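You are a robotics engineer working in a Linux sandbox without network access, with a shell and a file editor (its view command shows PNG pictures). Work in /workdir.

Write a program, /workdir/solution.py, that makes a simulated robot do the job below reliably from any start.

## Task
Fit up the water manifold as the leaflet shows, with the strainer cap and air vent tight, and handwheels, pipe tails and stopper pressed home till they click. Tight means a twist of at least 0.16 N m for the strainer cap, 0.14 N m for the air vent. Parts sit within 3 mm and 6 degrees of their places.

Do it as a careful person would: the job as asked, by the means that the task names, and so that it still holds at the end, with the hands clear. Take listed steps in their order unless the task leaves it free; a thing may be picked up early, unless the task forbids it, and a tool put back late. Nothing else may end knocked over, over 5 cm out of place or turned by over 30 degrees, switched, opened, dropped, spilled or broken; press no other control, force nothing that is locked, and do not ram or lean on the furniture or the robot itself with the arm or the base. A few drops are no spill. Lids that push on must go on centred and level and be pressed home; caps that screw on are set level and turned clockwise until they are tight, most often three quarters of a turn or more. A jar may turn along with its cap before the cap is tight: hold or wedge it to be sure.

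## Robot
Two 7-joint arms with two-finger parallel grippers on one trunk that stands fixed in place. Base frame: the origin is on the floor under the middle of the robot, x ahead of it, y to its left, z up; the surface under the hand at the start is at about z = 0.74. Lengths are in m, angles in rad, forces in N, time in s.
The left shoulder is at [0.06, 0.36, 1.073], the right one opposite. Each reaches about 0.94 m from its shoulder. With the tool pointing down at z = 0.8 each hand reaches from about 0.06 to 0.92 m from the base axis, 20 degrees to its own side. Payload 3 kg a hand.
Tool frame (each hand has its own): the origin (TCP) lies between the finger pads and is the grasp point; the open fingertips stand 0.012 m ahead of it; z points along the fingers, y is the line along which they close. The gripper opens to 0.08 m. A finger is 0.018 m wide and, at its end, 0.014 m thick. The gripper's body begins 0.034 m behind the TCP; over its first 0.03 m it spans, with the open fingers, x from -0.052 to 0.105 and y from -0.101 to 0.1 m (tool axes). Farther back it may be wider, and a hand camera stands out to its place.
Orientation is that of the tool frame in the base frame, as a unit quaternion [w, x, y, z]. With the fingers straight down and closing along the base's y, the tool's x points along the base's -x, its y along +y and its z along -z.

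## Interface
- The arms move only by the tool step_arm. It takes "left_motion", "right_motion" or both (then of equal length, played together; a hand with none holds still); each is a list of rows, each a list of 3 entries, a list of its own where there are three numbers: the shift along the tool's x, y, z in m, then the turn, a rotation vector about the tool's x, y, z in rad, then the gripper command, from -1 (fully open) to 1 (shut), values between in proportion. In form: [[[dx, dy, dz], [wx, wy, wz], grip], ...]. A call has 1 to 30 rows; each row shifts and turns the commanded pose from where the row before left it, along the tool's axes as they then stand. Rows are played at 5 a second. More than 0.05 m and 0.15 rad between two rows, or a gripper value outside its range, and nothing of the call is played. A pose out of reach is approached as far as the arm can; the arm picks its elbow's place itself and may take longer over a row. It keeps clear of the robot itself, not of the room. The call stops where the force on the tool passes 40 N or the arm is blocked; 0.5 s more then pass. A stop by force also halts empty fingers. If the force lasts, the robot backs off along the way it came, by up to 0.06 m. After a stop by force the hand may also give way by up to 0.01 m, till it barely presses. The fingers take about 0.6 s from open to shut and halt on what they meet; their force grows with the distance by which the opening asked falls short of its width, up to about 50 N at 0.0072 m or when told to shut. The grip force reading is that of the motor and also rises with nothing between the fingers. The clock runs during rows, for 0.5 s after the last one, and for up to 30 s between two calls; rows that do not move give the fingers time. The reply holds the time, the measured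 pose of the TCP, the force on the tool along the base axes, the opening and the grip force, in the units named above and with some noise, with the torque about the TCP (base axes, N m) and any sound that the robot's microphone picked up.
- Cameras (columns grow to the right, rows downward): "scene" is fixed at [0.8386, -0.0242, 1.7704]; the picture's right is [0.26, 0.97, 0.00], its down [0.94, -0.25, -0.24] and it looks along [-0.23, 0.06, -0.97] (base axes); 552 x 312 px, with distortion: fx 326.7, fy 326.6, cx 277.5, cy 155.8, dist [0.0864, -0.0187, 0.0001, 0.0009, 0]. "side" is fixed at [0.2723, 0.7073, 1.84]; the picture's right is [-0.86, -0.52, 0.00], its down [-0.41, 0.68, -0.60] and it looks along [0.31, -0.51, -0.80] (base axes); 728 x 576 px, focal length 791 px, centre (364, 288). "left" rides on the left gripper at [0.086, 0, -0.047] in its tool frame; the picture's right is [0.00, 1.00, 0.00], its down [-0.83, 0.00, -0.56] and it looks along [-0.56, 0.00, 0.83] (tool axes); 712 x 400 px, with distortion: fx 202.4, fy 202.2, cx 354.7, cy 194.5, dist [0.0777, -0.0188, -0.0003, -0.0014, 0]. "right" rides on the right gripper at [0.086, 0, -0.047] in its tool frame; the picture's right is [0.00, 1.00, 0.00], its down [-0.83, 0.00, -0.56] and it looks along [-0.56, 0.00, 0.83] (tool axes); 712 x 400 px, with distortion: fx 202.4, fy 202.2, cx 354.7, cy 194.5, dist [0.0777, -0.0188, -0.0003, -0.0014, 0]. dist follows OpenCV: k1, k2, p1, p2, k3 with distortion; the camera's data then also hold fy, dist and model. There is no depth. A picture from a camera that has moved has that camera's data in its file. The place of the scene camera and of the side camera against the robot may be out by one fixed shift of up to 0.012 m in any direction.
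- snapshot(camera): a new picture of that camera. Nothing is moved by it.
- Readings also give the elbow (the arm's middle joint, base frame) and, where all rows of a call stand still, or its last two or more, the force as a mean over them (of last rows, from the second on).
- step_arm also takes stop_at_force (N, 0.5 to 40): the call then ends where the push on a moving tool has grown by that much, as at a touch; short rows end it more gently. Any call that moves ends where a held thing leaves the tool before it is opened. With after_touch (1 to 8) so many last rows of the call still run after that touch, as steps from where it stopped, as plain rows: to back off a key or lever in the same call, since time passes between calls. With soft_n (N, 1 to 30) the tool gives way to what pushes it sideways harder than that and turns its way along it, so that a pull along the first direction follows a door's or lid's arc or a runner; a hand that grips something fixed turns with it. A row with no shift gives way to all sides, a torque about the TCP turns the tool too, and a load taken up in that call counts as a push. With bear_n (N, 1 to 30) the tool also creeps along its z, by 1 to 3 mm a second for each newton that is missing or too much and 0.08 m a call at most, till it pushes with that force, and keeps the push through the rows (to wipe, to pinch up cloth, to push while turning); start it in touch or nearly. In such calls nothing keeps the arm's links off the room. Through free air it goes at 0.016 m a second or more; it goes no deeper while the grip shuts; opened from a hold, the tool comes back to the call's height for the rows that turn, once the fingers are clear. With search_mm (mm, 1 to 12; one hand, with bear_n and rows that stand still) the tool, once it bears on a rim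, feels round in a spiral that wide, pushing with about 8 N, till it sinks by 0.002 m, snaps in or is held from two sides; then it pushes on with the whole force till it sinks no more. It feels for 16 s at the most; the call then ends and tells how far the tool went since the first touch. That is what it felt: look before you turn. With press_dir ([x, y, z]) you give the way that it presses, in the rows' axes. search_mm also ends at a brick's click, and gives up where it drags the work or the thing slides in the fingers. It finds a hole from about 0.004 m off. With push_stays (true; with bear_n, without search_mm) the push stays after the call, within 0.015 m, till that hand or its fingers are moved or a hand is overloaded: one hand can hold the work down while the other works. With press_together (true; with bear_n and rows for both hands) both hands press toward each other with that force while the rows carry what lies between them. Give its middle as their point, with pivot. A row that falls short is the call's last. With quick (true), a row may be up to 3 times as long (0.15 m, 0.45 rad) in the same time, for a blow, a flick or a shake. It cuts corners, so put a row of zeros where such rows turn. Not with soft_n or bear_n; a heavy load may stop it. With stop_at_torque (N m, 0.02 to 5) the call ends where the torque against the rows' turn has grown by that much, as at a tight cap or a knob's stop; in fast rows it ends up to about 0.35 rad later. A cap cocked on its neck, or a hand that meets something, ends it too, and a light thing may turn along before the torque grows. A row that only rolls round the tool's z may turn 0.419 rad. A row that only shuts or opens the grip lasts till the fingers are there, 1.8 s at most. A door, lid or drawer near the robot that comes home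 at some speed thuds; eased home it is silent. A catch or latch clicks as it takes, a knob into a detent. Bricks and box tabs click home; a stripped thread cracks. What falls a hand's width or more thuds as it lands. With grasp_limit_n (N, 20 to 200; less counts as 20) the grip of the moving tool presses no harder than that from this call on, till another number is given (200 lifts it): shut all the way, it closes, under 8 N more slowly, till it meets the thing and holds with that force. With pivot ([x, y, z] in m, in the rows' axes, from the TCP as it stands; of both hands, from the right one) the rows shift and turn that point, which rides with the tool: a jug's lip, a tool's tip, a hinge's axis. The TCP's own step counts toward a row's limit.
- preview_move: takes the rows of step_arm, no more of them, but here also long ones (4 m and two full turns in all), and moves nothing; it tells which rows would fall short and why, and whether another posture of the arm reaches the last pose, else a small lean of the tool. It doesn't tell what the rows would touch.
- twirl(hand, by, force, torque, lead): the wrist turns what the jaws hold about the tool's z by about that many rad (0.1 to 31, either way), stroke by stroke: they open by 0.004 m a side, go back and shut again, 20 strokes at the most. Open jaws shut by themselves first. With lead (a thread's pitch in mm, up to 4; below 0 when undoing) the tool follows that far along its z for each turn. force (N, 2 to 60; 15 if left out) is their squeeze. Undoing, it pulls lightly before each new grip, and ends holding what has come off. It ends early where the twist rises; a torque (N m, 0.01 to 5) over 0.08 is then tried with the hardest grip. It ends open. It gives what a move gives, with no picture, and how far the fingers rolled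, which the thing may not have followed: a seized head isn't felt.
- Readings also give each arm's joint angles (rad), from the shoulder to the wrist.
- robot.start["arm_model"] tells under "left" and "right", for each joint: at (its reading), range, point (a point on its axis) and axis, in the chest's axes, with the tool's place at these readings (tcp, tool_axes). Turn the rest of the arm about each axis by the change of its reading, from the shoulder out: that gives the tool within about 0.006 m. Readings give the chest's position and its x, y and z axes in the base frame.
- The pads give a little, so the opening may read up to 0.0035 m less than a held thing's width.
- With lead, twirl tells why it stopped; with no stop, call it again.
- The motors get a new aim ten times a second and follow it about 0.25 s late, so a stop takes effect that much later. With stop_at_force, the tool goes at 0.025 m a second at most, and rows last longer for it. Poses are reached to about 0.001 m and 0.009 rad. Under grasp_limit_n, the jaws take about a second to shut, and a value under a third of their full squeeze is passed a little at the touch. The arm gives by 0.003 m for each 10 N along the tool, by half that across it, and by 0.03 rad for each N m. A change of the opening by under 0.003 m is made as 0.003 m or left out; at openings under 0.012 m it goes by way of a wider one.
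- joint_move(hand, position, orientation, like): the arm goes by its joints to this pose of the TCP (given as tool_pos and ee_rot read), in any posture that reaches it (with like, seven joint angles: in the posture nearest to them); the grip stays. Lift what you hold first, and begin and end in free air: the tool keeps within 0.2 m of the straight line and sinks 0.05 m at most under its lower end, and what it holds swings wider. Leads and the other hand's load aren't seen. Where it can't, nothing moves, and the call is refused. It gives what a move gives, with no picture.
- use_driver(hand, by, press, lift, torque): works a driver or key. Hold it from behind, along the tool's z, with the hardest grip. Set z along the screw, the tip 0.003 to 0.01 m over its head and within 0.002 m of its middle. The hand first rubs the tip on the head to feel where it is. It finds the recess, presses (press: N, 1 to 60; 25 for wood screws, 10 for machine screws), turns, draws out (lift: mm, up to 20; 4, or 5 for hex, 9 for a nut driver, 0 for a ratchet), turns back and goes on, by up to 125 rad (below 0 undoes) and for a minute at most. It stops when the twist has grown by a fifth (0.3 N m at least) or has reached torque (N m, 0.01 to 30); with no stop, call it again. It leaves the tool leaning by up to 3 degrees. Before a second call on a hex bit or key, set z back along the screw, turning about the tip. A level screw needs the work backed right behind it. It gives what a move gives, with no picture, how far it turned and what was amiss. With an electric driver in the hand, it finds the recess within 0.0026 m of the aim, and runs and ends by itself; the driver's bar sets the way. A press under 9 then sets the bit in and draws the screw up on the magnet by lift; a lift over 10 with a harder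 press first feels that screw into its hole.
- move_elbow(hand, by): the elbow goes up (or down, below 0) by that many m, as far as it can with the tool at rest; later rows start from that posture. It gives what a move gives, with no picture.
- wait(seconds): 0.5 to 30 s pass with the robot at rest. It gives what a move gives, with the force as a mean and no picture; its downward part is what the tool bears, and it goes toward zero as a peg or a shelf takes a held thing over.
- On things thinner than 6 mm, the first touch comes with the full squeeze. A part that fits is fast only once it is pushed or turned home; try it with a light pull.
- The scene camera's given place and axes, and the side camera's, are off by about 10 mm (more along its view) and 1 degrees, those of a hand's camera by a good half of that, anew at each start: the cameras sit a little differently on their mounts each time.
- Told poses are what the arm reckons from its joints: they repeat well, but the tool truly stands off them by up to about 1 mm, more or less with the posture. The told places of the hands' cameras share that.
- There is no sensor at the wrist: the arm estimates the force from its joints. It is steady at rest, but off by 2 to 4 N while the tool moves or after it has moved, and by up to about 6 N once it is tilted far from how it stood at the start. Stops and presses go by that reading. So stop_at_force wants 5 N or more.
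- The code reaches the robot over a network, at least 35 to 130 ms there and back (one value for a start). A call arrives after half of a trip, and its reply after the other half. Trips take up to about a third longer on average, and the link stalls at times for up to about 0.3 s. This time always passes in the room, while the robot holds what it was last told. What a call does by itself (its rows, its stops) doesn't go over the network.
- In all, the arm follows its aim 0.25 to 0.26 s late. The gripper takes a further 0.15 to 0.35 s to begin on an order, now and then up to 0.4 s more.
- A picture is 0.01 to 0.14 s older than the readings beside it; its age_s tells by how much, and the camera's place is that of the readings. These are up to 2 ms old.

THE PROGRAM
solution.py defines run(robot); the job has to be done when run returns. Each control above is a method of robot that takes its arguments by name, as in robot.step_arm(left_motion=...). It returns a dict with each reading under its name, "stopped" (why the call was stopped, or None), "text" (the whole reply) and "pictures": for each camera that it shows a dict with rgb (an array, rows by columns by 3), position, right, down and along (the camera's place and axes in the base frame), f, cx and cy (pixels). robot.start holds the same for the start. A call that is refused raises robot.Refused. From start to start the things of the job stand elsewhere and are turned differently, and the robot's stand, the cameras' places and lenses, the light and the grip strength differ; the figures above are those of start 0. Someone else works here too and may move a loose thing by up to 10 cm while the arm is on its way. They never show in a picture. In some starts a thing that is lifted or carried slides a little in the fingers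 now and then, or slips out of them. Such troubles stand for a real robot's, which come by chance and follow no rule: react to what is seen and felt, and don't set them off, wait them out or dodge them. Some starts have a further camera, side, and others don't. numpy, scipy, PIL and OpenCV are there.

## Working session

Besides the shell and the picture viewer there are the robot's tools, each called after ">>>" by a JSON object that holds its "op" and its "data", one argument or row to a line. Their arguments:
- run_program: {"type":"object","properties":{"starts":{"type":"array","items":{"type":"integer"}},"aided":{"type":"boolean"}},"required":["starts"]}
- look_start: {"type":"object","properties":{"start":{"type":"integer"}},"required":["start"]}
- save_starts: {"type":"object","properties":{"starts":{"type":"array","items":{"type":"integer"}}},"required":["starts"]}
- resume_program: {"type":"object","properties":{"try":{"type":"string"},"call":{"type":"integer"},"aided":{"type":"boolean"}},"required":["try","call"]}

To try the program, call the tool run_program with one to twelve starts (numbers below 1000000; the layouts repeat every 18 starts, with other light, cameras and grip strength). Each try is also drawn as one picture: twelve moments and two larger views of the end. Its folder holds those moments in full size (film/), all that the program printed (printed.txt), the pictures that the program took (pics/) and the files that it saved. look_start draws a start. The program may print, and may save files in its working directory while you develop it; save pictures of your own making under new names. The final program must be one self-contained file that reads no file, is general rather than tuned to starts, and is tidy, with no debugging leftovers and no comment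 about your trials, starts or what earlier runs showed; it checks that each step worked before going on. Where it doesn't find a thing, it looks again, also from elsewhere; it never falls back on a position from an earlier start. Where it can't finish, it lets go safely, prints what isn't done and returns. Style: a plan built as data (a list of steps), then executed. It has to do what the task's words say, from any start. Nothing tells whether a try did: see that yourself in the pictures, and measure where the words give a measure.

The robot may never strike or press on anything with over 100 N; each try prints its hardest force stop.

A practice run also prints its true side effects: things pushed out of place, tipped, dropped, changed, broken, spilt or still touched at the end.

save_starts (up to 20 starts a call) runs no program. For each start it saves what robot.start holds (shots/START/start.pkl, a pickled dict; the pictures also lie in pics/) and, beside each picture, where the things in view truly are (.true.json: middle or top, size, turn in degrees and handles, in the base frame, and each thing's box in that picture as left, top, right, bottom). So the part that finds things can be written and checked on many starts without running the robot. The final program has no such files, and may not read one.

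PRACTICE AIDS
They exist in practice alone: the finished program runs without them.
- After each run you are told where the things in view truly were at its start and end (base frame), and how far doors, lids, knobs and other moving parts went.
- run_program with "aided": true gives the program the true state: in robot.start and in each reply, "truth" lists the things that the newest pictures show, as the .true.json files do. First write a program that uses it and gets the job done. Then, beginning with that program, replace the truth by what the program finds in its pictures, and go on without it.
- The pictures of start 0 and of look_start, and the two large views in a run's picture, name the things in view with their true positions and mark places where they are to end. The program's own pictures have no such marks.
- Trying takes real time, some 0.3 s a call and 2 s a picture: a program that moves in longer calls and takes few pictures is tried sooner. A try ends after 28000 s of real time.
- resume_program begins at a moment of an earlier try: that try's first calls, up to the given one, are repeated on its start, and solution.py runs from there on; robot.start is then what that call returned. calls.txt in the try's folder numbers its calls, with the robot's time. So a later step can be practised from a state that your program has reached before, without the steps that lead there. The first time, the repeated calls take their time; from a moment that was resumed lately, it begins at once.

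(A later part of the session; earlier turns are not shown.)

```bash
cd /workdir && cat src/f_arm.py && sed -n 1,300p src/g_job.py
```

```text
# ---------------------------------------------------------------- the arms

UPPER_ARM, FOREARM, FOREARM_KINK, WRIST_OFFSET, HAND_LENGTH = 0.3266, 0.3928, 0.2117, 0.088, 0.207
FULL_STRETCH = 0.715
ROLL_RANGE = (-3.35, 1.8)
HAND = [((-0.021, -0.103, -0.105), (0.021, 0.103, -0.034)), ((-0.054, -0.02, -0.085), (0, 0.02, -0.042)),
        ((0, -0.018, -0.1), (0.112, 0.018, -0.044)), ((-0.047, -0.047, -0.3), (0.047, 0.047, -0.1)),
        ((-0.08, -0.08, -0.155), (0, 0.08, -0.105))]


def hand_boxes(opening):
    return np.array(finger_boxes(opening) + HAND)


def box_points(boxes, spacing=1.0):
    return np.vstack([grid(*(np.linspace(a, b, 2 + int((b - a) / spacing)) for a, b in zip(*box))).reshape(-1, 3) for box in boxes])


def gap(boxes, points):
    """The least distance from the points to the boxes; below zero if one lies inside."""
    near = points[np.all((points > boxes[:, 0].min(0) - 0.03) & (points < boxes[:, 1].max(0) + 0.03), axis=1)]
    return np.maximum(boxes[:, :1] - near, near - boxes[:, 1:]).max(2).min(initial=0.03)


def angle_between(first, second):
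    return float(np.linalg.norm(turn_vector(first.axes.T @ second.axes)))


def straight(start, end, stride=0.03):
    """Poses, a row apart, on the straight line to a pose that is turned little from the start."""
    spin = turn_vector(start.axes.T @ end.axes)
    count = 1 + int(max(np.linalg.norm(end.place - start.place) / stride, np.linalg.norm(spin) / 0.1))
    return [Pose(start.place + share * (end.place - start.place), start.axes @ turn(share * spin)) for share in np.arange(1, count + 1) / count]


class Arm:
    """One arm. Tool poses are kept in the frame of its own camera's reports."""

    def __init__(self, rig, hand):
        self.rig, self.hand, self.side = rig, hand, SIDE[hand]
        start = rig.reply
        self.shoulder = np.array(start["chest position"]) + start["arm_model"][hand]["point"][0]
        self.camera = Camera()
        self.offset = np.zeros(3)
        self.grip = 1 - self.opening / 0.04
        self.held = self.hold = self.width = None

    def reading(self, name):
        return self.rig.reply[f"{self.hand}_{name}"]

    @property
    def opening(self):
        return min(0.08, max(0.0, float(self.reading("opening"))))

    @property
    def pose(self):
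        w, x, y, z = self.reading("ee_rot")
        return Pose(np.array(self.reading("tool_pos")) + self.offset, Rotation.from_quat([x, y, z, w]).as_matrix())

    def posture(self, place, way):
        """With the elbow up and the fingers along way: shoulder to wrist, the wrist's bend, and the tool's x at no roll."""
        hub = place - HAND_LENGTH * way
        forearm = unit(hub - self.shoulder)
        for _ in range(4):
            back = unit(way * (forearm @ way) - forearm)
            line = hub + WRIST_OFFSET * back - self.shoulder
            stretch = math.sqrt(line @ line)
            dip = math.acos(min(1, (stretch ** 2 + FOREARM ** 2 - UPPER_ARM ** 2) / (2 * stretch * FOREARM))) + FOREARM_KINK
            forearm = math.cos(dip) * line / stretch - math.sin(dip) * unit(UP - line * line[2] / stretch ** 2)
        return line, math.acos(np.clip(forearm @ way, -1, 1)), back

    def roll(self, pose, back=None, near=sum(ROLL_RANGE) / 2):
        back = self.posture(pose.place, pose.axis)[2] if back is None else back
        angle = self.side * math.atan2(back @ pose.axes[:, 1], back @ pose.axes[:, 0])
        return (angle - near + math.pi) % (2 * math.pi) - math.pi + near

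    def strain(self, pose):
        """0 for a pose that the arm takes with ease, more near its limits, infinite beyond them."""
        line, bend, back = self.posture(pose.place, pose.axis)
        stretch, roll = np.linalg.norm(line), self.roll(pose, back)
        spare = min(roll - ROLL_RANGE[0], ROLL_RANGE[1] - roll)
        if not 0.3 < stretch < FULL_STRETCH or spare < 0 or not 0.2 < bend < 2.5:
            return math.inf
        return (max(0, stretch - 0.675) / 0.025) ** 2 + max(0, 0.5 - spare) + 3 * max(0, 0.6 - bend)

    def wrist_clears(self, pose, obstacles):
        over = obstacles - (self.shoulder + self.posture(pose.place, pose.axis)[0])
        return not np.any((over[:, 2] > -0.075) & (np.hypot(over[:, 0], over[:, 1]) < 0.14))

    def path(self, start, end, stride=0.04):
        """Poses from start to end, a row apart, along which the last joint turns evenly and stays in its range."""
        rolls = self.roll(start, near=self.reading("joint angles")[6]), self.roll(end)
        swing = np.cross(start.axis, end.axis)
        swing = unit(swing) * math.atan2(np.linalg.norm(swing), start.axis @ end.axis)
        count = 1 + int(max(np.linalg.norm(end.place - start.place) / stride, abs(rolls[1] - rolls[0]) / 0.13, np.linalg.norm(swing) / 0.13))
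        for count in (count, int(1.4 * count) + 1, 2 * count + 1, 4 * count, 12 * count):
            poses = []
            for share in np.arange(1, count) / count:
                place, way = start.place + share * (end.place - start.place), turn(share * swing) @ start.axis
                line, _, back = self.posture(place, way)
                place = place - unit(line) * max(0.0, np.linalg.norm(line) - FULL_STRETCH)
                poses.append(Pose(place, frame(way, turn(-self.side * way * np.interp(share, (0, 1), rolls)) @ back)))
            poses.append(end)
            if all(angle_between(a, b) < 0.148 and np.linalg.norm(a.place - b.place) < 0.049 for a, b in zip([start] + poses, poses)):
                return poses
        raise Trouble(f"the {self.hand} arm has no smooth way to its next pose")

    def step(self, rows, **options):
        reply = self.rig.call("step_arm", **{f"{self.hand}_motion": [[list(map(float, shift)), list(map(float, spin)), self.grip]
                                                                     for shift, spin in rows]}, **options)
        self.check_grip()
        return reply

    def check_grip(self):
        if self.held and self.opening < self.width - 8 * MM:
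            part, self.held = self.held, None
            part.pose = None
            raise Trouble(f"the {part.name} is no longer between the fingers")

    def play(self, poses, **options):
        """Goes through the poses; tells why it stopped short, or None."""
        rows = [((b.place - a.place) @ a.axes, turn_vector(a.axes.T @ b.axes)) for a, b in zip([self.pose] + poses, poses)]
        rows.append((np.zeros(3), np.zeros(3)))
        for first in range(0, len(rows), 30):
            stopped = self.step(rows[first:first + 30], **options)["stopped"]
            if stopped:
                return stopped
        return None

    def line(self, end, stride=0.03, **options):
        return self.play(straight(self.pose, end, stride), **options)

    def shift(self, by, **options):
        return self.line(self.pose.shifted(by), **options)

    def rest(self, rows=2, **options):
        return self.step([(np.zeros(3), np.zeros(3))] * rows, **options)

    def open(self, width):
        self.held = None
        self.grip = float(np.clip(1 - width / 0.04, -1, 1))
        self.rest(1)

    def shut(self, width):
        """Shuts the fingers; tells whether they met something of about this width."""
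        self.grip = 1.0
        self.rest(1)
        return -4.5 * MM < self.opening - width < 2.5 * MM

    def look(self):
        view = View(self.rig.robot.snapshot(camera=self.hand)["pictures"][self.hand], self.camera, self.opening)
        view.reading = self.pose.shifted(-self.offset)
        self.offset = view.tool_place - view.reading.place
        return view


class Rig:
    """The robot and its latest readings."""

    def __init__(self, robot):
        self.robot, self.reply, self.sounds = robot, robot.start, []

    def call(self, control, **arguments):
        try:
            self.reply = getattr(self.robot, control)(**arguments)
        except self.robot.Refused as refusal:
            raise Trouble(f"{control} was refused: {refusal}") from None
        self.sounds += [line for line in self.reply["text"].splitlines() if line.startswith("heard")]
        return self.reply


# ---------------------------------------------------------------- the plan

@dataclass(frozen=True)
class Step:
    """Fit a part to a seat, whose mouth is given in the manifold's axes.

    means: "lower", "screw" or "press". entered, home: how far its foot lies under the mouth
    once it has found the seat, and at the end. twist: what counts as tight.
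    """
    part: str
    mouth: np.ndarray
    means: str
    entered: float
    home: float
    twist: float = 0.0


def leaflet_plan():
    """The leaflet's pictures in their order; within a picture the order of the steps is free."""
    colours = ("blue", "green", "yellow", "black")
    plugs = [f"{colour} pipe tail" for colour in colours[:3]] + ["stopper"]
    return [
        [Step("strainer", POT, "lower", 40 * MM, 40 * MM)],
        [Step("strainer cap", POT, "screw", 3 * MM, 8 * MM, twist=0.16), Step("air vent", STUD, "screw", 4 * MM, 10 * MM, twist=0.14)],
        [Step(f"{colour} handwheel", spindle, "press", 9 * MM, 10.5 * MM) for colour, spindle in zip(colours, SPINDLES)],
        [Step(plugs[k], OUTLETS[k], "press", 19 * MM, 20.5 * MM) for k in (0, 1, 3, 2)],
    ]


# Where the left hand looks from (x, y, z, yaw, pitch); the right hand mirrors them.
SURVEY = [(0.55, 0.42, 0.95, 0, -30), (0.70, 0.42, 0.95, 0, -5), (0.68, 0.32, 0.95, 70, -20), (0.68, 0.22, 0.95, -80, -15),
          (0.68, 0.06, 0.95, 0, 0), (0.55, 0.10, 0.95, -40, -25), (0.55, 0.20, 0.93, 60, 10)]
SECOND_SURVEY = [(0.50, 0.30, 0.95, -70, -20), (0.78, 0.40, 0.96, -20, 0), (0.72, 0.45, 0.95, 90, -10), (0.72, 0.15, 0.96, -140, -10),
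                 (0.60, 0.0, 0.95, 30, -15)]
PARK = (0.45, 0.50, 1.05, 0, 0)
HOVER = 0.06
YAWS = range(0, 360, 10)
EASY = 4
SEATED = 2.5 * MM


# ---------------------------------------------------------------- choosing grips

@dataclass
class Grip:
    cost: float
    arm: Arm
    tool: Pose
    width: float
    opening: float


def cheapest(options):
    return min((option for option in options if option.cost < math.inf), key=lambda option: option.cost, default=None)


def pinch(shape, hold):
    """The width at which the pads meet a part that sits so in the tool, or None if they would meet it badly."""
    if abs(hold.axis[1]) > 0.9:
        return shape.length
    heights = np.arange(0.5 * MM, shape.length, MM)
    local = hold @ (heights[:, None] * UP)
    radii = shape.radii(heights)[(abs(local[:, 0]) < 9 * MM) & (local[:, 2] > -8 * MM) & (local[:, 2] < 11 * MM)]
    if np.sum(radii > radii.max(initial=0) - 0.6 * MM) < 6 or gap(hand_boxes(2 * radii.max() + 2 * MM), hold @ shape.skin) < -0.6 * MM:
        return None
    return 2 * radii.max()


def tilt_of(axis):
    return math.degrees(math.acos(np.clip(axis[2], -1, 1)))


def upright(pose):
    return pose.axis[2] > 0.95


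def lying(pose):
    return abs(pose.axis[2]) < 0.9


class Planner:
    """Works out where the tools can go, given what is known about the table."""

    def __init__(self, scene, arms):
        self.scene, self.arms = scene, arms

    def headroom(self, tool, opening):
        corners = tool @ box_points(hand_boxes(opening))
        return np.min(corners[:, 2] - self.scene.ground(corners))

    @staticmethod
    def grip(arm, tool, width, obstacles):
        """The arm's grip of this width at this pose, with the opening that suits the room there; it costs more the harder it is."""
        strain = arm.strain(tool) + arm.strain(tool.shifted(HOVER * UP)) / 4
        strain += 0.1 * angle_between(arm.pose, tool) + 0.3 * np.linalg.norm(arm.pose.place - tool.place)
        best = Grip(math.inf, arm, tool, width, width)
        if strain == math.inf or not arm.wrist_clears(tool, obstacles):
            return best
        local = tool.inverse() @ obstacles
        for spare in (8 * MM, 5 * MM, 3 * MM):
            opening = min(0.08, width + 2 * spare)
            clear = min(gap(hand_boxes(opening), local), gap(hand_boxes(width), local))
            if clear > MM:
                best = cheapest([best, Grip(strain + 2 * MM / min(clear, spare) + MM / clear, arm, tool, width, opening)])
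            if clear > 8 * MM:
                break
        return best

    def grips(self, part, heights, pitches, yaws=YAWS, shallow=0.0, obstacles=None):
        """Grips whose fingers close across the part at these heights."""
        obstacles = self.scene.obstacles(part) if obstacles is None else obstacles
        obstacles = obstacles[np.linalg.norm(obstacles - part.middle(), axis=1) < 0.38]
        for height, pitch in itertools.product(heights, pitches):
            point, width = part.pose @ (UP * height), None
            for yaw in yaws:
                axes = tool_axes(yaw, pitch)
                if not lying(part.pose):
                    axes = turn(np.cross(UP, part.pose.axis * np.sign(part.pose.axis[2]))) @ axes
                back = max(shallow, (1.5 * MM - self.headroom(Pose(point, axes), 2 * part.shape.radius + 0.01)) / -axes[2, 2])
                tool = Pose(point - back * axes[:, 2], axes)
                if width is None or back > shallow:
                    width = pinch(part.shape, tool.inverse() @ part.pose)
                for arm in self.arms if width and back < 9 * MM else ():
                    grip = self.grip(arm, tool, width, obstacles)
                    if grip.cost < math.inf:
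                        yield replace(grip, cost=grip.cost + abs(pitch) / 20 + back / (6 * MM))

    def placing(self, arm, part, hold, width, target):
        """The best grip for putting the part, held so, at the upright target."""
        obstacles = self.scene.obstacles(part)
        obstacles = obstacles[np.linalg.norm(obstacles - target.place, axis=1) < 0.38]
        tools = [target @ Pose(np.zeros(3), turn(UP * angle)) @ hold.inverse() for angle in np.radians(YAWS)]
        return cheapest(self.grip(arm, tool, width, obstacles) for tool in tools if self.headroom(tool, width + 0.01) > 0.5 * MM)

    def seat(self, step):
        return standing(self.scene.manifold @ (step.mouth - UP * step.home))

    def fitting_grip(self, part, step):
        """A grip with which one arm can take the standing part and fit it, too."""
        best = {}
        for pitch in (0,) if step.means == "screw" else (0, 10, 20, 30):
            for grip in self.grips(part, [part.shape.grip], [pitch]):
                best[grip.arm, pitch] = min(best.get((grip.arm, pitch), grip), grip, key=lambda each: each.cost)
        options = []
        for grip in best.values():
            placing = self.placing(grip.arm, part, grip.tool.inverse() @ part.pose, grip.width, self.seat(step))
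            if placing:
                options.append(replace(grip, cost=grip.cost + placing.cost))
        return cheapest(options)

    def fitting_cost(self, arm, part, step):
        """How well this arm could fit the part if it stood within easy reach."""
        costs = [math.inf]
        for pitch in (0,) if step.means == "screw" else (0, 10, 20, 30):
            hold = Pose(UP * part.shape.grip, tool_axes(0, pitch)).inverse()
            placing = self.placing(arm, part, hold, 2 * part.shape.radius, self.seat(step))
            costs += [placing.cost + pitch / 20] if placing else []
        return min(costs)

    def giving_grip(self, part):
        """A grip near the foot that leaves the top to the other hand."""
        if not lying(part.pose):
            return cheapest(self.grips(part, [part.shape.give - 3.5 * MM], [0]))
        x, y, rise = part.pose.axis
        yaw, pitch = math.degrees(math.atan2(y, x)), math.degrees(math.asin(rise))
        return cheapest(self.grips(part, [part.shape.give, part.shape.give - 4 * MM], [pitch, pitch + 10, pitch + 20], [yaw]))

    def any_grip(self, part):
        """Any grip that will move the part: steep and deep if that is easy, else leaning further, or with the fingertips only."""
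        shape, options = part.shape, []
        yaw = math.degrees(math.atan2(part.pose.axis[1], part.pose.axis[0]))
        for pitches, shallow in ((0, 10, 20), 0), ((-50, -40, -30, -20, -10, 30, 40), 0), (range(-50, 41, 10), 7 * MM):
            if lying(part.pose):
                options += self.grips(part, np.linspace(4 * MM, shape.length - 4 * MM, 7), pitches, [yaw, yaw + 180], shallow)
                ends = self.grips(part, [shape.length / 2] if shape.length < 0.065 else [], pitches, [yaw + 90, yaw - 90], shallow)
                options += [replace(grip, cost=grip.cost + 2) for grip in ends]
            else:
                heights = [shape.grip, shape.grip + 3 * MM] if upright(part.pose) else [shape.give - 3.5 * MM, shape.give + 6 * MM]
                options += self.grips(part, heights, pitches, YAWS, shallow)
            if any(grip.cost < EASY for grip in options):
                break
        return cheapest(options)

    def within_grasp(self, part):
        grip = part.pose and self.any_grip(part)
        return grip and grip.cost < EASY

    def resting(self, arm, next_arm):
        """Where the held part is put down for the next arm: upright if the grip allows it, else in any way that it can rest."""
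        part, obstacles = arm.held, self.scene.obstacles()
        spots, room = self.scene.free_spots()
        costs = 0.06 / np.minimum(room, 0.09) + np.linalg.norm(spots - arm.pose.place, axis=1)
        for each in (arm, next_arm):
            far = np.linalg.norm((spots - each.shoulder)[:, :2], axis=1)
            costs += 20 * np.maximum(0, far - 0.73) + 20 * np.maximum(0, 0.56 - far)
        for tilt in (0, *(90 - math.degrees(rise) for rise in part.shape.lying), 90, 180):
            pitch = min(np.arange(-50, 70, 0.5), key=lambda each: abs(tilt_of(tool_axes(0, each) @ arm.hold.axis) - tilt) + abs(each) / 10)
            if abs(tilt_of(tool_axes(0, pitch) @ arm.hold.axis) - tilt) > 4:
                continue
            options = []
            for index, yaw in itertools.product(np.argsort(costs)[:120:8], YAWS[::2]):
                axes = tool_axes(yaw, pitch) @ arm.hold.axes
                spot, axis = spots[index], axes[:, 2]
                target = Pose((spot - axis * part.shape.length / 2) * [1, 1, 0] + UP * (spot[2] + part.shape.lowest(axis[2])), axes)
                tool = target @ arm.hold.inverse()
                drop = max(0.0, MM - self.headroom(tool, arm.width + 0.016))
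                if drop < (6 * MM if lying(target) else MM) and arm.strain(tool) < math.inf:
                    grip = self.grip(arm, tool.shifted(drop * UP), arm.width, obstacles)
                    options.append((grip.cost + costs[index], grip, replace(part, pose=target)))
            grips = []
            for cost, grip, placed in sorted(options, key=lambda option: option[0]):
                if cost < min((each.cost - 1 for each in grips), default=math.inf):
                    then = self.giving_grip(placed) if tilt else cheapest(
                        each for each in self.grips(placed, [part.shape.grip], [0], YAWS[::3]) if each.arm is next_arm)
                    grips += [replace(grip, cost=cost + then.cost)] if then else []
            if grips:
                return cheapest(grips)
        raise Trouble(f"there is no room to put the {part.name} down")

    def handing(self, giver, taker):
        """Where the two tools meet to pass the held part: (cost, giver's tool, the taker's tool in the part's axes, opening)."""
        part, shape = giver.held, giver.held.shape
        giving = giver.hold.inverse() @ box_points(hand_boxes(giver.width), 4 * MM)
        across = giver.hold.inverse().axes[:, 1]
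        takes = []
        for yaw in math.degrees(math.atan2(across[1], across[0])) + np.arange(0, 360, 90):
            for height in max(shape.grip, shape.give + 0.02) + np.arange(0, 12, 1.5) * MM:
                take = Pose(UP * height, tool_axes(yaw))
                width = pinch(shape, take.inverse())
                if width and min(gap(hand_boxes(width + extra), take.inverse() @ giving) for extra in (0, 0.008, 0.016)) > 2.5 * MM:
                    takes.append((take, width))
                    break
        obstacles, options = self.scene.obstacles(part), []
        for rise, angle in itertools.product(np.radians((0, 15, 30, 45, 60)), np.radians(range(0, 360, 30))):
            axes = along(UP, np.array([0, taker.side * math.cos(rise), math.sin(rise)])).axes @ turn(UP * angle)
            for (take, width), height in itertools.product(takes, (0.88, 0.92, 0.96, 1.0)):
                pose = Pose(np.array([0.53, 0, height]), axes)
                tools = (giver, pose @ giver.hold.inverse()), (taker, pose @ take)
                cost = sum(arm.strain(tool) + (1 + tool.axis[2]) ** 2 for arm, tool in tools) + 8 * (height - 0.88)
                options.append((cost, tools, take, width))
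        for cost, tools, take, width in sorted(options, key=lambda option: option[0]):
            if cost < math.inf and all(gap(hand_boxes(0.06), each.inverse() @ obstacles) > 0.02 and self.headroom(each, 0.06) > 0.03
                                       for _, tool in tools for each in (tool, tool.shifted(-HOVER * tool.axis))):
                return tools[0][1], take, width
        raise Trouble(f"there is no way to pass the {part.name} to the other hand")

    def route(self, arm, end, obstacles):
        """Poses that lead up, across as low as is clear, and down to the end."""
        start, boxes = arm.pose, hand_boxes(arm.opening)
        if arm.held:
            load = arm.hold @ arm.held.shape.skin
            boxes = np.vstack([boxes, [[load.min(0), load.max(0)]]])
        corners = box_points(boxes)
        for height in np.arange(max(start.place[2], end.place[2]), 1.2, 0.015):
            first, last = (pose.shifted(UP * (height - pose.place[2])) for pose in (start, end))
            across = arm.path(first, last)
            if all(gap(boxes, pose.inverse() @ obstacles) > 0.014 and (pose @ corners)[:, 2].min() > BOARD_TOP + 0.014
                   and arm.wrist_clears(pose, obstacles) for pose in [first] + across + arm.path(first, last, 0.015)):
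                return straight(start, first) + across + straight(last, end)
        raise Trouble(f"the {arm.hand} hand has no clear way to its next pose")


# ---------------------------------------------------------------- doing the job

class Fitter:
    def __init__(self, robot):
        self.rig = Rig(robot)
        self.arms = [Arm(self.rig, hand) for hand in HANDS]
        self.scene = Scene(make_parts())
        self.planner = Planner(self.scene, self.arms)
        self.parts = {part.name: part for part in self.scene.parts}
        self.drawn = np.zeros(3)

    def other(self, arm):
        return self.arms[arm is self.arms[0]]

    # ---- moving

    @staticmethod
    def station(arm, x, y, z, yaw, pitch):
        return Pose(np.array([x, arm.side * y, z]), tool_axes(arm.side * yaw, pitch))

    def travel(self, arm, end):
        """Takes the tool to a pose in free air, over whatever is in between."""
        for _ in range(3):
            known = self.scene.leaflet is not None
            stopped = arm.play(self.planner.route(arm, end, self.scene.obstacles(arm.held)) if known else arm.path(arm.pose, end))
            if np.linalg.norm(arm.pose.place - end.place) < 6 * MM and angle_between(arm.pose, end) < 0.03:
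                return
            if stopped and ("force" in stopped or "outside" in stopped):
                break
            self.rig.call("move_elbow", hand=arm.hand, by=0.3)
        raise Trouble(f"the {arm.hand} hand did not get to its pose ({stopped})")

    def park(self, arm):
        home = self.station(arm, *PARK)
        if np.linalg.norm(arm.pose.place - home.place) > 0.02:
            self.travel(arm, home)
```

```bash
cd /workdir && sed -n 300,700p src/g_job.py; cat dev/hooks.py; cat dev/load.py; cat dev/lg.sh; cat dev/holds.py
```

```text
            self.travel(arm, home)
            self.rig.call("move_elbow", hand=arm.hand, by=0.3)

    def alone(self, arm):
        self.park(self.other(arm))

    # ---- looking

    def tour(self, stations):
        views = []
        for arm in self.arms:
            self.alone(arm)
            arm.open(0.08)
            for station in stations:
                self.travel(arm, self.station(arm, *station))
                views.append(arm.look())
        return views

    def start(self):
        views = self.tour(SURVEY)
        cameras = [arm.camera for arm in self.arms]
        balance(views, cameras)
        calibrate(views, cameras)
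        self.survey(views)

    def survey(self, views=None):
        """Reads the whole table afresh, from further places too if something is missing."""
        views = views or self.tour(SURVEY)
        self.scene.read(views)
        if not all(part.pose for part in self.scene.parts):
            more = self.tour(SECOND_SURVEY)
            self.scene.read(more + views)

    def circle_round(self, arm, point, count):
        """Pictures of a point from other sides."""
        views, obstacles = [], self.scene.obstacles(arm.held)
        facing = math.degrees(math.atan2(-arm.pose.axes[1, 0], -arm.pose.axes[0, 0]))
        for swing in (70, -70, 140, -140, 35, -35, 0):
            tools = [Pose(point + UP * height - level(math.radians(facing + swing)) * back, tool_axes(facing + swing, pitch))
                     for back, pitch in ((0, 0), (0.06, 10), (0.12, 25)) for height in (0.11, 0.15)]
            tool = next((tool for tool in tools if arm.strain(tool) < 2 and gap(hand_boxes(0.08), tool.inverse() @ obstacles) > 0.02), None)
            if tool and len(views) < count:
                self.travel(arm, tool)
                views.append(arm.look())
        return views

    def confirm(self, arm, part):
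        """Measures the part from close by; tells whether it is still about where it was."""
        before = part.pose
        views = [arm.look()]
        if lying(before):
            views += self.circle_round(arm, part.middle(), 1)
        for more in (0, 2):
            views += self.circle_round(arm, part.middle(before), more)
            pose = self.scene.settle(part, before, views, (8, 4, 2))
            if likeness(part, pose, views)[0] > FOUND:
                part.pose = pose
                break
        else:
            self.scene.find([part], views, np.linalg.norm((FLOOR_PLAN - before.place)[..., :2], axis=2) < 0.16)
        return part.pose and np.linalg.norm(part.middle() - part.middle(before)) < 6 * MM and part.pose.axis @ before.axis > 0.98

    def check_hold(self, arm, view):
        """Looks whether the part still sits in the fingers as it did, and follows it if it has slid; tells whether it has."""
        tool, options = Pose(view.tool_place, view.tool_axes), []
        shifts = grid(np.arange(-8, 9) * MM, [0.0], np.arange(-8, 16) * MM).reshape(-1, 3)
        downhill = unit(-UP @ tool.axes * [1, 0, 1])
        unlikely = 12 * np.linalg.norm(shifts - np.maximum(shifts @ downhill, 0)[:, None] * downhill * 0.7, axis=1)
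        for lean in np.radians(np.arange(-24, 25, 2)):
            hold = Pose(np.zeros(3), turn([0, lean, 0])) @ arm.hold
            pose = tool @ hold
            score = sharpness(view, arm.held.edges(pose.inverse() @ view.place).moved(pose.place, pose.axes), shifts @ tool.axes.T)
            score -= unlikely + 0.25 * abs(lean)
            options.append((score.max(), score[(abs(shifts).max(1) < 1.5 * MM) & (abs(lean) < 0.01)].max(initial=-1), hold.shifted(shifts[score.argmax()])))
        best, _, hold = max(options, key=lambda option: option[0])
        slid = best > max(option[1] for option in options) + 0.05
        if slid:
            arm.hold = hold
        return slid

    def measure_manifold(self, arm, view):
        """Takes the manifold's place from this view, or from further ones if it is not where it was; tells whether this view did."""
        known = self.scene.manifold
        view.screen(np.vstack([self.scene.obstacles()] + ([arm.pose @ arm.hold @ arm.held.shape.skin] if arm.held else [])))
        seen = Pose(*refine([view], manifold_probes, known.place, known.axes, freedom((4, 4, 0.5), (0.15, 0.15, 2)), (9, 5, 3, 2)))
        if manifold_fits(view, seen):
            self.scene.move_manifold(seen)
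            return True
        view.screen(np.zeros((0, 3)))
        views = [view] + self.circle_round(arm, known.place + 0.1 * UP, 3)
        seen = find_manifold(views)
        if fit_score(views, manifold_probes, seen) < 0.4:
            raise Trouble("the manifold is not where it was")
        self.scene.move_manifold(seen)
        return False

    # ---- handling

    def take(self, grip, part):
        arm = grip.arm
        self.travel(arm, grip.tool.shifted(HOVER / 2 * UP))
        arm.open(grip.opening)
        stopped = arm.line(grip.tool, stop_at_force=9)
        if stopped and np.linalg.norm(arm.pose.place - grip.tool.place) > 2.5 * MM:
            raise Trouble(f"the fingers met something on the way down to the {part.name}")
        if not arm.shut(grip.width):
            raise Trouble(f"the fingers shut at {arm.opening / MM:.0f} mm on the {part.name}")
        hold = arm.pose.inverse() @ part.pose
        if abs(hold.axis[1]) < 0.9:
            point = hold @ (UP * hold.inverse().place[2])
            axes = turn(np.cross(hold.axis, unit(hold.axis * [1, 0, 1]))) @ hold.axes
            hold = Pose(point * [1, 0, 1] - axes[:, 2] * hold.inverse().place[2], axes)
        arm.held, arm.hold, arm.width, part.pose = part, hold, grip.width, None

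    def put_down(self, arm, next_arm):
        """Sets the held part on a free spot."""
        part = arm.held
        for _ in range(3):
            grip = self.planner.resting(arm, next_arm)
            self.travel(arm, grip.tool.shifted(0.025 * UP))
            if not self.check_hold(arm, arm.look()):
                break
        arm.line(grip.tool.shifted(0.008 * UP))
        arm.line(grip.tool.shifted(-0.008 * UP), stride=0.003, stop_at_force=5)
        part.pose = grip.tool @ arm.hold
        arm.open(grip.opening)
        arm.shift(HOVER * UP)

    @staticmethod
    def aligned(arm, target):
        """The tool pose, turned as little as may be from the present one, that brings the held part's foot and axis to the target's."""
        now = arm.pose @ arm.hold
        swing = np.cross(now.axis, target.axis)
        return Pose(target.place, turn(unit(swing) * math.asin(np.linalg.norm(swing))) @ now.axes) @ arm.hold.inverse()

    def hand_over(self, giver):
        """Passes the held part to the other hand, which takes it by the top."""
        part, taker = giver.held, self.other(giver)
        for _ in range(3):
            tool, take, width = self.planner.handing(giver, taker)
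            self.travel(giver, tool)
            if not self.check_hold(giver, giver.look()):
                break
        taker.open(width + 0.016)
        meeting = giver.pose @ giver.hold @ take
        self.travel(taker, meeting.shifted(-0.14 * meeting.axis))
        taker.line(meeting.shifted(-0.03 * meeting.axis))
        if taker.line(meeting, stop_at_force=10) or not taker.shut(width):
            taker.open(width + 0.016)
            taker.shift(-0.14 * taker.pose.axis)
            raise Trouble(f"the {taker.hand} hand did not get hold of the {part.name}")
        taker.held, taker.hold, taker.width = part, take.inverse(), width
        giver.open(giver.width + 0.014)
        giver.shift(-0.1 * giver.pose.axis)
        self.park(giver)
        return taker

    def fetch(self, step):
        """Ends with the part upright in a hand that can fit it, and returns that arm."""
        part, planner, fresh = self.parts[step.part], self.planner, False
        for _ in range(14):
            if part.pose is None:
                raise Trouble(f"the {part.name} is no longer where it was")
            ready = planner.fitting_grip(part, step) if upright(part.pose) else planner.giving_grip(part)
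            grip = ready or planner.any_grip(part)
            if not grip:
                raise Trouble(f"the fingers cannot get at the {part.name}")
            arm = grip.arm
            self.alone(arm)
            if fresh is not arm:
                arm.open(0.08)
                self.travel(arm, grip.tool.shifted(HOVER * UP))
                fresh = self.confirm(arm, part) and arm
                continue
            axis, fresh = part.pose.axis, False
            fitter = min(self.arms, key=lambda each: planner.fitting_cost(each, part, step))
            self.take(grip, part)
            arm.shift(0.03 * UP)
            if ready and axis[2] > 0.95:
                return arm
            if ready:
                self.put_down(self.hand_over(arm), fitter)
            else:
                self.put_down(arm, fitter if axis[2] > 0.9 else arm)
        raise Trouble(f"the {part.name} could not be brought into a hand")

    # ---- fitting

    def depth(self, arm, step):
        return (self.scene.manifold @ step.mouth - (arm.pose @ arm.hold).place)[2]

    def insert(self, arm, step):
        """Lowers the held part into its seat, feeling for it if it lands on the rim; returns the grip there."""
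        part = arm.held
        for _ in range(5):
            grip = self.planner.placing(arm, part, arm.hold, arm.width, self.planner.seat(step).shifted(2 * MM * UP))
            if not grip:
                raise Trouble(f"the hand has no room to fit the {part.name}")
            self.travel(arm, grip.tool.shifted(UP * (step.home + 0.014)))
            view = arm.look()
            self.check_hold(arm, view)
            if not self.measure_manifold(arm, view):
                continue
            tool = self.aligned(arm, standing(self.scene.manifold @ step.mouth))
            if angle_between(tool, arm.pose) > 0.06 or np.linalg.norm((tool.place - arm.pose.place)[:2]) > 0.008:
                continue
            arm.line(tool.shifted(6 * MM * UP))
            arm.line(tool.shifted(2 * MM * UP))
            arm.line(tool.shifted(-UP * (step.home + 2 * MM)), stride=0.003, stop_at_force=6)
            if self.depth(arm, step) < min(step.entered / 2, step.entered - 1.5 * MM):
                arm.rest(bear_n=8, search_mm=3, press_dir=(-UP @ arm.pose.axes).tolist())
                if step.entered > 0.01:
                    arm.shift(-UP * max(MM, step.home + 2 * MM - self.depth(arm, step)), stride=0.003, stop_at_force=6)
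            if self.depth(arm, step) > 0.65 * step.entered:
                return grip
            arm.shift(UP * (max(0.0, self.depth(arm, step)) + 0.016))
        raise Trouble(f"the {part.name} did not find its seat")

    def regrip(self, step):
        """Takes hold of a part that was left in its seat; returns the grip."""
        part = self.parts[step.part]
        grip = self.planner.fitting_grip(replace(part, pose=self.planner.seat(step)), step)
        if grip:
            self.alone(grip.arm)
            grip.arm.open(0.08)
            self.travel(grip.arm, grip.tool.shifted(0.05 * UP))
            grip = self.see_in_seat(grip.arm, step) is not None and self.planner.fitting_grip(part, step)
        if not grip:
            raise Trouble(f"the {part.name} is nowhere to be seen")
        self.alone(grip.arm)
        self.take(grip, part)
        return grip

    def press_home(self, arm, step):
        """Presses till the part clicks, or else holds against a light pull."""
        heard = len(self.rig.sounds)
        for force in (25, 36):
            arm.shift(-UP * (0.014 + max(0.0, step.home - self.depth(arm, step))), stride=0.002, stop_at_force=force)
            if any("snap" in sound or "click" in sound for sound in self.rig.sounds[heard:]):
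                return
        arm.shift(UP * max(0.0, arm.reading("contact_force")[2]) * 0.3 * MM)
        if not arm.shift(5 * MM * UP, stride=0.0005, stop_at_force=8):
            raise Trouble(f"the {arm.held.name} did not click")
        arm.shift(-2 * MM * UP)

    def screw_tight(self, arm, step):
        """Turns the part clockwise till the twist rises well over what counts as tight."""
        part = arm.held
        part.pose, arm.held = arm.pose @ arm.hold, None
        for _ in range(3):
            reply = self.rig.call("twirl", hand=arm.hand, by=31, force=20, torque=2 * step.twist, lead=1.5)
            arm.grip = 1 - arm.opening / 0.04
            if reply["stopped"]:
                break
        if "torque" not in (reply["stopped"] or ""):
            raise Trouble(f"the {part.name} did not come tight: {reply['stopped']}")

    def draw_near(self, step):
        """Slides the manifold a little toward an arm if neither can reach a screwed seat from straight above."""
        seat = self.scene.manifold @ step.mouth
        toward = min(((arm.shoulder - seat) * [1, 1, 0] for arm in self.arms), key=np.linalg.norm)
        if np.linalg.norm(toward) < 0.792:
            return
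        by = unit(toward) * min(np.linalg.norm(toward) - 0.782, 0.04 - np.linalg.norm(self.drawn))
        options = []
        for outlet in OUTLETS:
            handle = Part("outlet", OUTLET, "brass", standing(self.scene.manifold @ (outlet - UP * OUTLET.length)))
            obstacles = self.scene.obstacles()
            obstacles = obstacles[np.linalg.norm((obstacles - handle.pose.place)[:, :2], axis=1) > OUTLET.radius + 1.5 * MM]
            options += [replace(grip, cost=grip.cost + 5 * np.linalg.norm(outlet - step.mouth))
                        for grip in self.planner.grips(handle, [OUTLET.length], (0, 10, 20), obstacles=obstacles)]
        grip = cheapest(options)
        if not grip:
            raise Trouble("the manifold is out of reach")
        arm, handle = grip.arm, self.scene.manifold.inverse() @ grip.tool
        self.alone(arm)
        arm.open(grip.opening)
        self.travel(arm, grip.tool.shifted(0.04 * UP))
        if not self.measure_manifold(arm, arm.look()) or arm.line(self.scene.manifold @ handle, stop_at_force=9) or not arm.shut(grip.width):
            raise Trouble("the fingers did not get hold of the manifold")
        before = arm.pose.place
        arm.shift(by, stride=0.005, stop_at_force=30)
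        self.drawn += arm.pose.place - before
        self.scene.move_manifold(self.scene.manifold.shifted(arm.pose.place - before))
        arm.open(grip.opening)
        arm.shift(HOVER * UP)
        self.measure_manifold(arm, arm.look())

    def see_in_seat(self, arm, step):
        """Looks for the part in its seat; tells how far it stands above its place, or None if it is not there."""
        part, views = self.parts[step.part], [arm.look()]
        for more in (0, 2):
            views += self.circle_round(arm, self.planner.seat(step).place + UP * part.shape.length, more)
            self.measure_manifold(arm, views[-1])
            for view in views:
                view.screen(self.scene.obstacles(part))
            seat, rises = self.planner.seat(step), np.arange(0, step.home, 2 * MM)[:, None] * UP
            seen = seat.shifted(rises[np.argmax(likeness(part, seat, views, rises) - 5 * rises[:, 2])])
            seen = Pose(*refine(views, part.probes, seen.place, seen.axes, freedom((0.5, 0.5, 4), (1, 1, 0)), (6, 3, 2)))
            rise = (seen.place - seat.place)[2] if likeness(part, seen, views)[0] > 0.15 else None
            if rise is not None and abs(rise) < SEATED:
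                break
        part.pose = None if rise is None else seat.shifted(rise * UP)
        return rise

    def fit(self, step):
        part = self.parts[step.part]
        if step.means == "screw":
            self.draw_near(step)
        grip = self.insert(self.fetch(step), step) if part.pose else self.regrip(step)
        arm = grip.arm
        if step.means == "press":
            self.press_home(arm, step)
        elif step.means == "screw":
            self.screw_tight(arm, step)
        arm.open(grip.opening)
        part.pose = self.planner.seat(step)
        arm.shift(0.05 * UP)
        arm.open(0.08)
        rise = self.see_in_seat(arm, step)
        if rise is None or rise > SEATED:
            raise Trouble(f"the {part.name} is not seen at its place")
        part.pose, part.fitted = self.planner.seat(step), True

    def work_through(self, steps):
        """Does these steps, the easy ones first; after a setback it reads the table afresh and tries again."""
        setbacks = 0
        while steps := [step for step in steps if not self.parts[step.part].fitted]:
            step = next((step for step in steps if self.planner.within_grasp(self.parts[step.part])), steps[setbacks % len(steps)])
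            try:
                self.fit(step)
            except Trouble as trouble:
                setbacks += 1
                if setbacks > 5:
                    raise
                print(f"Fitting the {step.part}: {trouble}; trying again.")
                self.let_go()
                self.survey()

    def let_go(self):
        """Puts down what the hands hold, and lifts them clear."""
        for arm in self.arms:
            if arm.held:
                try:
                    arm.shift(0.03 * UP)
                    self.alone(arm)
                    self.put_down(arm, arm)
                except Trouble:
                    if arm.held:
                        arm.shift(UP * (TABLE - arm.pose.place[2]), stop_at_force=6)
            if arm.pose.place[2] < 0.9:
                arm.open(arm.opening + 0.008)
                arm.shift(0.05 * UP)

    def stand_back(self):
        self.let_go()
        for arm in self.arms:
            self.park(arm)


def run(robot):
    fitter, plan = Fitter(robot), leaflet_plan()
    try:
        try:
            fitter.start()
            for steps in plan:
                fitter.work_through(steps)
        finally:
            fitter.stand_back()
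    except Trouble as trouble:
        print(f"Stopping: {trouble}.")
    missing = [part.name for part in fitter.scene.parts if not part.fitted]
    print("Not fitted: " + ", ".join(missing) + "." if missing else "The manifold is fitted up.")


# ======== development hooks (not part of the final program)
import pickle as _pk, time as _time, traceback as _tb
np.set_printoptions(precision=2, suppress=True, linewidth=220)
_G = dict(n=0, calls=0, depth=0, truth=None, fitter=None)
def _log(*a): print(f"[{_G['calls']}|{_G['fitter'].rig.reply['time'] if _G['fitter'] else 0:.0f}]" + ' ' * _G['depth'], *a)
def _ps(p): return 'None' if p is None else f"{p.place*1e3} z{p.axis}"
def _tool(p): return f"{np.round(p.place*1e3,1)} yaw {math.degrees(math.atan2(-p.axes[1,0],-p.axes[0,0])):.0f} tilt {math.degrees(math.acos(np.clip(-p.axes[2,2],-1,1))):.1f}"
_call = Rig.call
def _c(self, control, **k):
    _G['calls'] += 1
    r = _call(self, control, **k)
    h = k.get('hand') or ('left' if 'left_motion' in k else 'right')
    opts = {a: b for a, b in k.items() if 'motion' not in a and a not in ('hand', 'press_dir')}
    t = [l[:150] for l in r['text'].split('\n') if not l.startswith(('left_', 'right_', 'chest', 'time', 'stops so far')) and 'joints allow' not in l]
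    t = [l.split(':')[0] + ' FORCE' if 'force on the tool changed by as much' in l else l for l in t]
    if (opts or t) and not (control == 'move_elbow'):
        _log('  .', control, h, opts, np.array(r[h + '_tool_pos']) * 1e3, 'F', r[h + '_contact_force'], 'o', r[h + '_opening'], t)
    return r
Rig.call = _c
class _Spy:
    def __init__(s, robot): s.robot = robot; s.start = robot.start; s.Refused = robot.Refused
    def __getattr__(s, n): return getattr(s.robot, n)
    def snapshot(s, **k):
        r = s.robot.snapshot(**k); _G['calls'] += 1; _G['truth'] = r.get('truth'); _G['pic'] = r['pictures'][k['camera']]
        return r
_look = Arm.look
def _l(self):
    v = _look(self); v.n = _G['n']; _G['n'] += 1
    p = dict(_G['pic']); p['jpg'] = cv2.imencode('.png', p.pop('rgb'))[1]
    sc = _G['fitter'].scene
    _pk.dump(dict(pic=p, hand=self.hand, opening=v.opening, cam=dict(self.camera.__dict__), truth=_G['truth'], call=_G['calls'], reading=(v.reading.place, v.reading.axes),
                  held=self.held and (self.held.name, self.hold.place, self.hold.axes), manifold=sc.manifold and (sc.manifold.place, sc.manifold.axes),
                  parts={q.name: (q.pose.place, q.pose.axes) for q in sc.parts if q.pose}), open(f'w{v.n:03d}.pkl', 'wb'))
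    return v
Arm.look = _l
def _true(part, c):
    kind = 'handwheel' if 'wheel' in part.name else 'pipe tail' if 'tail' in part.name else 'blanking stopper' if 'stopper' in part.name else part.name
    T = [t for t in _G['truth'] or [] if t['name'] == kind]
    if not T: return ''
    t = min(T, key=lambda t: np.linalg.norm(c - t['centre'])); return f"| vs truth {(c - t['centre']) * 1e3} tilt {t['tilt']}"
def _wrap(cls, name, before=None, after=None):
    f = getattr(cls, name)
    def g(self, *a, **k):
        if before: _log(name, before(self, *a, **k))
        _G['depth'] += 1
        try: r = f(self, *a, **k)
        finally: _G['depth'] -= 1
        if after: _log(name, '->', after(r, self, *a, **k))
        return r
    setattr(cls, name, g)
_wrap(Fitter, 'fit', lambda s, st: '==================== ' + st.part)
_wrap(Fitter, 'survey', lambda s, *a: '', lambda r, s, *a: f"manifold {_ps(s.scene.manifold)} " + '; '.join(f"{p.name} {None if p.pose is None else np.round(p.middle()*1e3).tolist()}" for p in s.scene.loose()))
_wrap(Fitter, 'confirm', None, lambda r, s, arm, p: f"w{_G['n']-1} {r} {_ps(p.pose)} {_true(p, p.middle()) if p.pose else ''}")
_wrap(Fitter, 'take', lambda s, g, p: f"{g.arm.hand} {p.name} {_tool(g.tool)} cost {g.cost:.1f} w {g.width*1e3:.0f}/{g.opening*1e3:.0f}")
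_wrap(Fitter, 'put_down', lambda s, arm, nxt: f"{arm.hand} for {nxt.hand}", lambda r, s, arm, nxt: _tool(arm.pose))
_wrap(Fitter, 'hand_over', lambda s, g: g.hand)
_wrap(Planner, 'handing', None, lambda r, s, *a: f"{_tool(r[0])} take {_tool(r[1])}")
_wrap(Fitter, 'check_hold', None, lambda r, s, arm, v: f"w{v.n} {'SLID' if r else 'ok'} hold {_ps(arm.hold)} {_true(arm.held, arm.held.middle(Pose(v.tool_place, v.tool_axes) @ arm.hold))}")
_wrap(Fitter, 'measure_manifold', None, lambda r, s, arm, v: f"w{v.n} {'' if r else 'REFOUND'} {fit_score([v], manifold_probes, (m := s.scene.manifold)):.2f} {m.place[:2]*1e3} yaw {math.degrees(math.atan2(m.axes[1,0], m.axes[0,0])):.2f} off {arm.offset*1e3}")
_wrap(Fitter, 'depth', None, lambda r, s, arm, st: f"{r*1e3:.1f} lateral {((arm.pose @ arm.hold).place - s.scene.manifold @ st.mouth)[:2]*1e3} {_tool(arm.pose)}")
_wrap(Fitter, 'see_in_seat', None, lambda r, s, arm, st: f"w{_G['n']-1} " + ('NOT SEEN' if r is None else f"rise {r*1e3:.1f} {_true(s.parts[st.part], s.parts[st.part].middle())}"))
_wrap(Fitter, 'regrip', lambda s, st: '')
_init = Fitter.__init__
def _i(self, robot): _init(self, robot); _G['fitter'] = self
Fitter.__init__ = _i
_run = run
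def run(robot):
    import sys, io
    out = sys.stdout
    class Tee:
        def write(s, t): f.write(t); f.flush()
        def flush(s): pass
    f = open('log.txt', 'w'); sys.stdout = Tee()
    try: _run(_Spy(robot))
    except Exception: print(_tb.format_exc())
    finally: sys.stdout = out; f.close()
    print('\n'.join([l.rstrip()[:160] for l in open('log.txt') if not l.startswith('[')][-8:]))
import glob,pickle,os,sys,types,time
import numpy as np
np.set_printoptions(precision=3,suppress=True,linewidth=200)
def source(): return ''.join(open(f).read() for f in sorted(glob.glob('/workdir/src/*.py')))
S=types.ModuleType('S'); sys.modules['S']=S
open('/workdir/tmp/_src.py','w').write(source())
exec(compile(source(),'/workdir/tmp/_src.py','exec'),S.__dict__)
def folder(n): return glob.glob(f'/workdir/runs/00[78]_start{n}')[0]
def load(n,cal=True):
    cams={h:S.Camera() for h in S.HANDS}; d=folder(n)
    if cal:
        c=pickle.load(open(d+'/cal.pkl','rb'))
        for h in cams: cams[h].__dict__.update(c[h])
    vs=[]
    for f in sorted(glob.glob(d+'/v*.pkl')):
        h='left' if '_left' in os.path.basename(f) else 'right'
        v=S.View(pickle.load(open(f,'rb')),cams[h],0.08); v.name=os.path.basename(f)[1:-4]; v.hand=h; vs.append(v)
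    if cal: S.balance([v for v in vs if 'sur' in v.name],cams.values())
    T=[]
    for t in pickle.load(open(d+'/truth.pkl','rb')):
        if not any(u['name']==t['name'] and np.linalg.norm(np.subtract(u['centre'],t['centre']))<0.012 for u in T): T.append(t)
    return cams,vs,T
import cv2
PAL=np.array([(120,170,220),(150,160,80),(255,255,255),(130,130,130),(0,0,0),(0,0,0),(0,120,170),(90,0,90),(255,0,0),(0,220,0),(0,255,255),(0,0,255),(0,0,0)],np.float32)
def classpic(v): return (np.einsum('chw,ck->hwk',v.shades/255.,PAL)*(0.6+0.4*v.free[...,None])+(1-v.free[...,None])*np.array([90,0,90])).astype(np.uint8)
def sheet(ims,cols,path='/workdir/tmp/a.png',scale=1):
    H=max(a.shape[0] for a in ims);W=max(a.shape[1] for a in ims)
    ims=[np.pad(a,((0,H-a.shape[0]),(0,W-a.shape[1]),(0,0))) for a in ims]
    while len(ims)%cols: ims.append(np.zeros_like(ims[0]))
    a=np.vstack([np.hstack(ims[i:i+cols]) for i in range(0,len(ims),cols)])
    cv2.imwrite(path,a if scale==1 else cv2.resize(a,None,fx=scale,fy=scale,interpolation=cv2.INTER_AREA))
def kind(p): return 'handwheel' if 'wheel' in p.name else 'pipe tail' if 'tail' in p.name else 'blanking stopper' if 'stopper' in p.name else p.name
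def nearest_truth(p,T):
    c=p.middle(); t=min([t for t in T if t['name']==kind(p)],key=lambda t:np.linalg.norm(c-t['centre'])); return t,(c-t['centre'])*1e3,np.degrees(np.arccos(p.pose.axis[2]))
def overlay(v,pr,k=6,half=48,centre=None,reach=2):
    uv=v.project(pr.points); c=np.round(uv.mean(0) if centre is None else v.project(centre)).astype(int)
    im=cv2.getRectSubPix(v.rgb[...,::-1].copy(),(2*half+1,2*half+1),tuple(map(float,c))); im=cv2.resize(im,None,fx=k,fy=k,interpolation=cv2.INTER_CUBIC)
    for u in uv: cv2.circle(im,tuple(np.round(((u-c+half+0.5)*k-0.5)).astype(int).tolist()),1,(255,0,255),-1)
    return im

def run_dir(r): return glob.glob(f'/workdir/runs/{int(str(r).split("s")[0]):03d}_start{str(r).split("s")[1] if "s" in str(r) else "*"}')[0]
_cams={}
def W(r,n):
    """view n of run r, with .rec = the record"""
    d=pickle.load(open(f'{run_dir(r)}/w{n:03d}.pkl','rb'))
    key=(r,d['hand'])
    if key not in _cams:
        c=S.Camera()
        for f in sorted(glob.glob(run_dir(r)+'/w*.pkl'))[14:]:
            e=pickle.load(open(f,'rb'))
            if e['hand']==d['hand']: c.__dict__.update(e['cam']); break
        else:
            if os.path.exists(run_dir(r)+'/cams.pkl'): c.__dict__.update(pickle.load(open(run_dir(r)+'/cams.pkl','rb'))[d['hand']])
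        _cams[key]=c
    p=dict(d['pic']); p['rgb']=cv2.imdecode(p.pop('jpg'),1)
    v=S.View(p,_cams[key],d['opening']); v.rec=d; v.n=n; v.hand=d['hand']; v.reading=S.Pose(*d['reading'])
    return v
def nviews(r): return len(glob.glob(run_dir(r)+'/w*.pkl'))
def scene_of(v):
    sc=S.Scene(S.make_parts())
    if v.rec['manifold']: sc.manifold=S.Pose(*v.rec['manifold'])
    for p in sc.parts:
        if p.name in v.rec['parts']: p.pose=S.Pose(*v.rec['parts'][p.name])
    return sc
def part_named(name): return next(p for p in S.make_parts() if p.name==name)
def crop(v,point,half=48,k=4,cls=False):
    c=v.project(np.array(point)); im=classpic(v) if cls else v.rgb[...,::-1].copy()
    im=cv2.getRectSubPix(im,(2*half+1,2*half+1),tuple(map(float,np.round(c)))); im=cv2.resize(im,None,fx=k,fy=k,interpolation=cv2.INTER_CUBIC)
    cv2.putText(im,str(getattr(v,'n','')),(3,14),0,0.5,(0,0,255),1); return im
def bgr(v):
    im=v.rgb[...,::-1].copy(); cv2.putText(im,str(getattr(v,'n','')),(3,14),0,0.5,(0,0,255),1); return im
def truth_of(v,name): return [t for t in v.rec['truth'] or [] if t['name']==name]
def skins(v):
    m=S.Pose(*v.rec['manifold']); out=[m@S.MANIFOLD_SKIN]+[S.Pose(*q)@part_named(k).shape.skin for k,q in v.rec['parts'].items()]
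    if v.rec['held']: name,pl,ax=v.rec['held']; out.append(S.Pose(v.tool_place,v.tool_axes)@S.Pose(pl,ax)@part_named(name).shape.skin)
    return np.vstack(out)
# usage: lg.sh run start [from-pattern] [lines]
f=$(ls -d /workdir/runs/$(printf %03d $1)_start$2)/log.txt
sed -n "/${3:-.}/,\$p" $f | grep -v "{} .*\['stops so far[^']*'\]$" | sed "s/'stops so far[^']*',\? \?//" | uniq | sed -e 's/step_arm //; s/stop_at_force/saf/; s/ \+/ /g; s/stopped in row/row/; s/ (left hand)//; s/ (right hand)//; s/measure_manifold/mm/; s/ off \[.*//; s/ z\[0. 0. 1.\]//; s/| vs truth/T/' | cut -c1-${W:-170} | head -${4:-60}
"""Lists the pictures of held parts with the error of the hold as it stood BEFORE the check, against the truth."""
from load import *
import re,math
KIND=lambda n:'handwheel' if 'wheel' in n else 'pipe tail' if 'tail' in n else 'blanking stopper' if 'stopper' in n else n
def cases(runs):
    for r in runs:
        log=open(run_dir(r)+'/log.txt').read()
        for n,flag in re.findall(r'check_hold -> w(\d+) (\w+)',log):
            v=W(r,int(n)); name,pl,ax=v.rec['held']; p=part_named(name); tool=S.Pose(v.tool_place,v.tool_axes); hold=S.Pose(pl,ax)
            c=p.middle(tool@hold); T=truth_of(v,KIND(name))
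            if not T: continue
            t=min(T,key=lambda t:np.linalg.norm(c-t['centre']))
            yield r,v,p,tool,hold,t,flag
def errors(p,tool,hold,t): return (t['centre']-p.middle(tool@hold))@tool.axes*1e3, t['tilt']-S.tilt_of((tool@hold).axis)
if __name__=='__main__':
    for r,v,p,tool,hold,t,flag in cases(sys.argv[1:]):
        e,dt=errors(p,tool,hold,t)
        if flag=='SLID' or np.linalg.norm(e)>2.6 or abs(dt)>3: print(r,v.n,flag,p.name,e.round(1),f'{dt:.0f}','hold',(hold.place*1e3).round(0),hold.axis.round(2))
```

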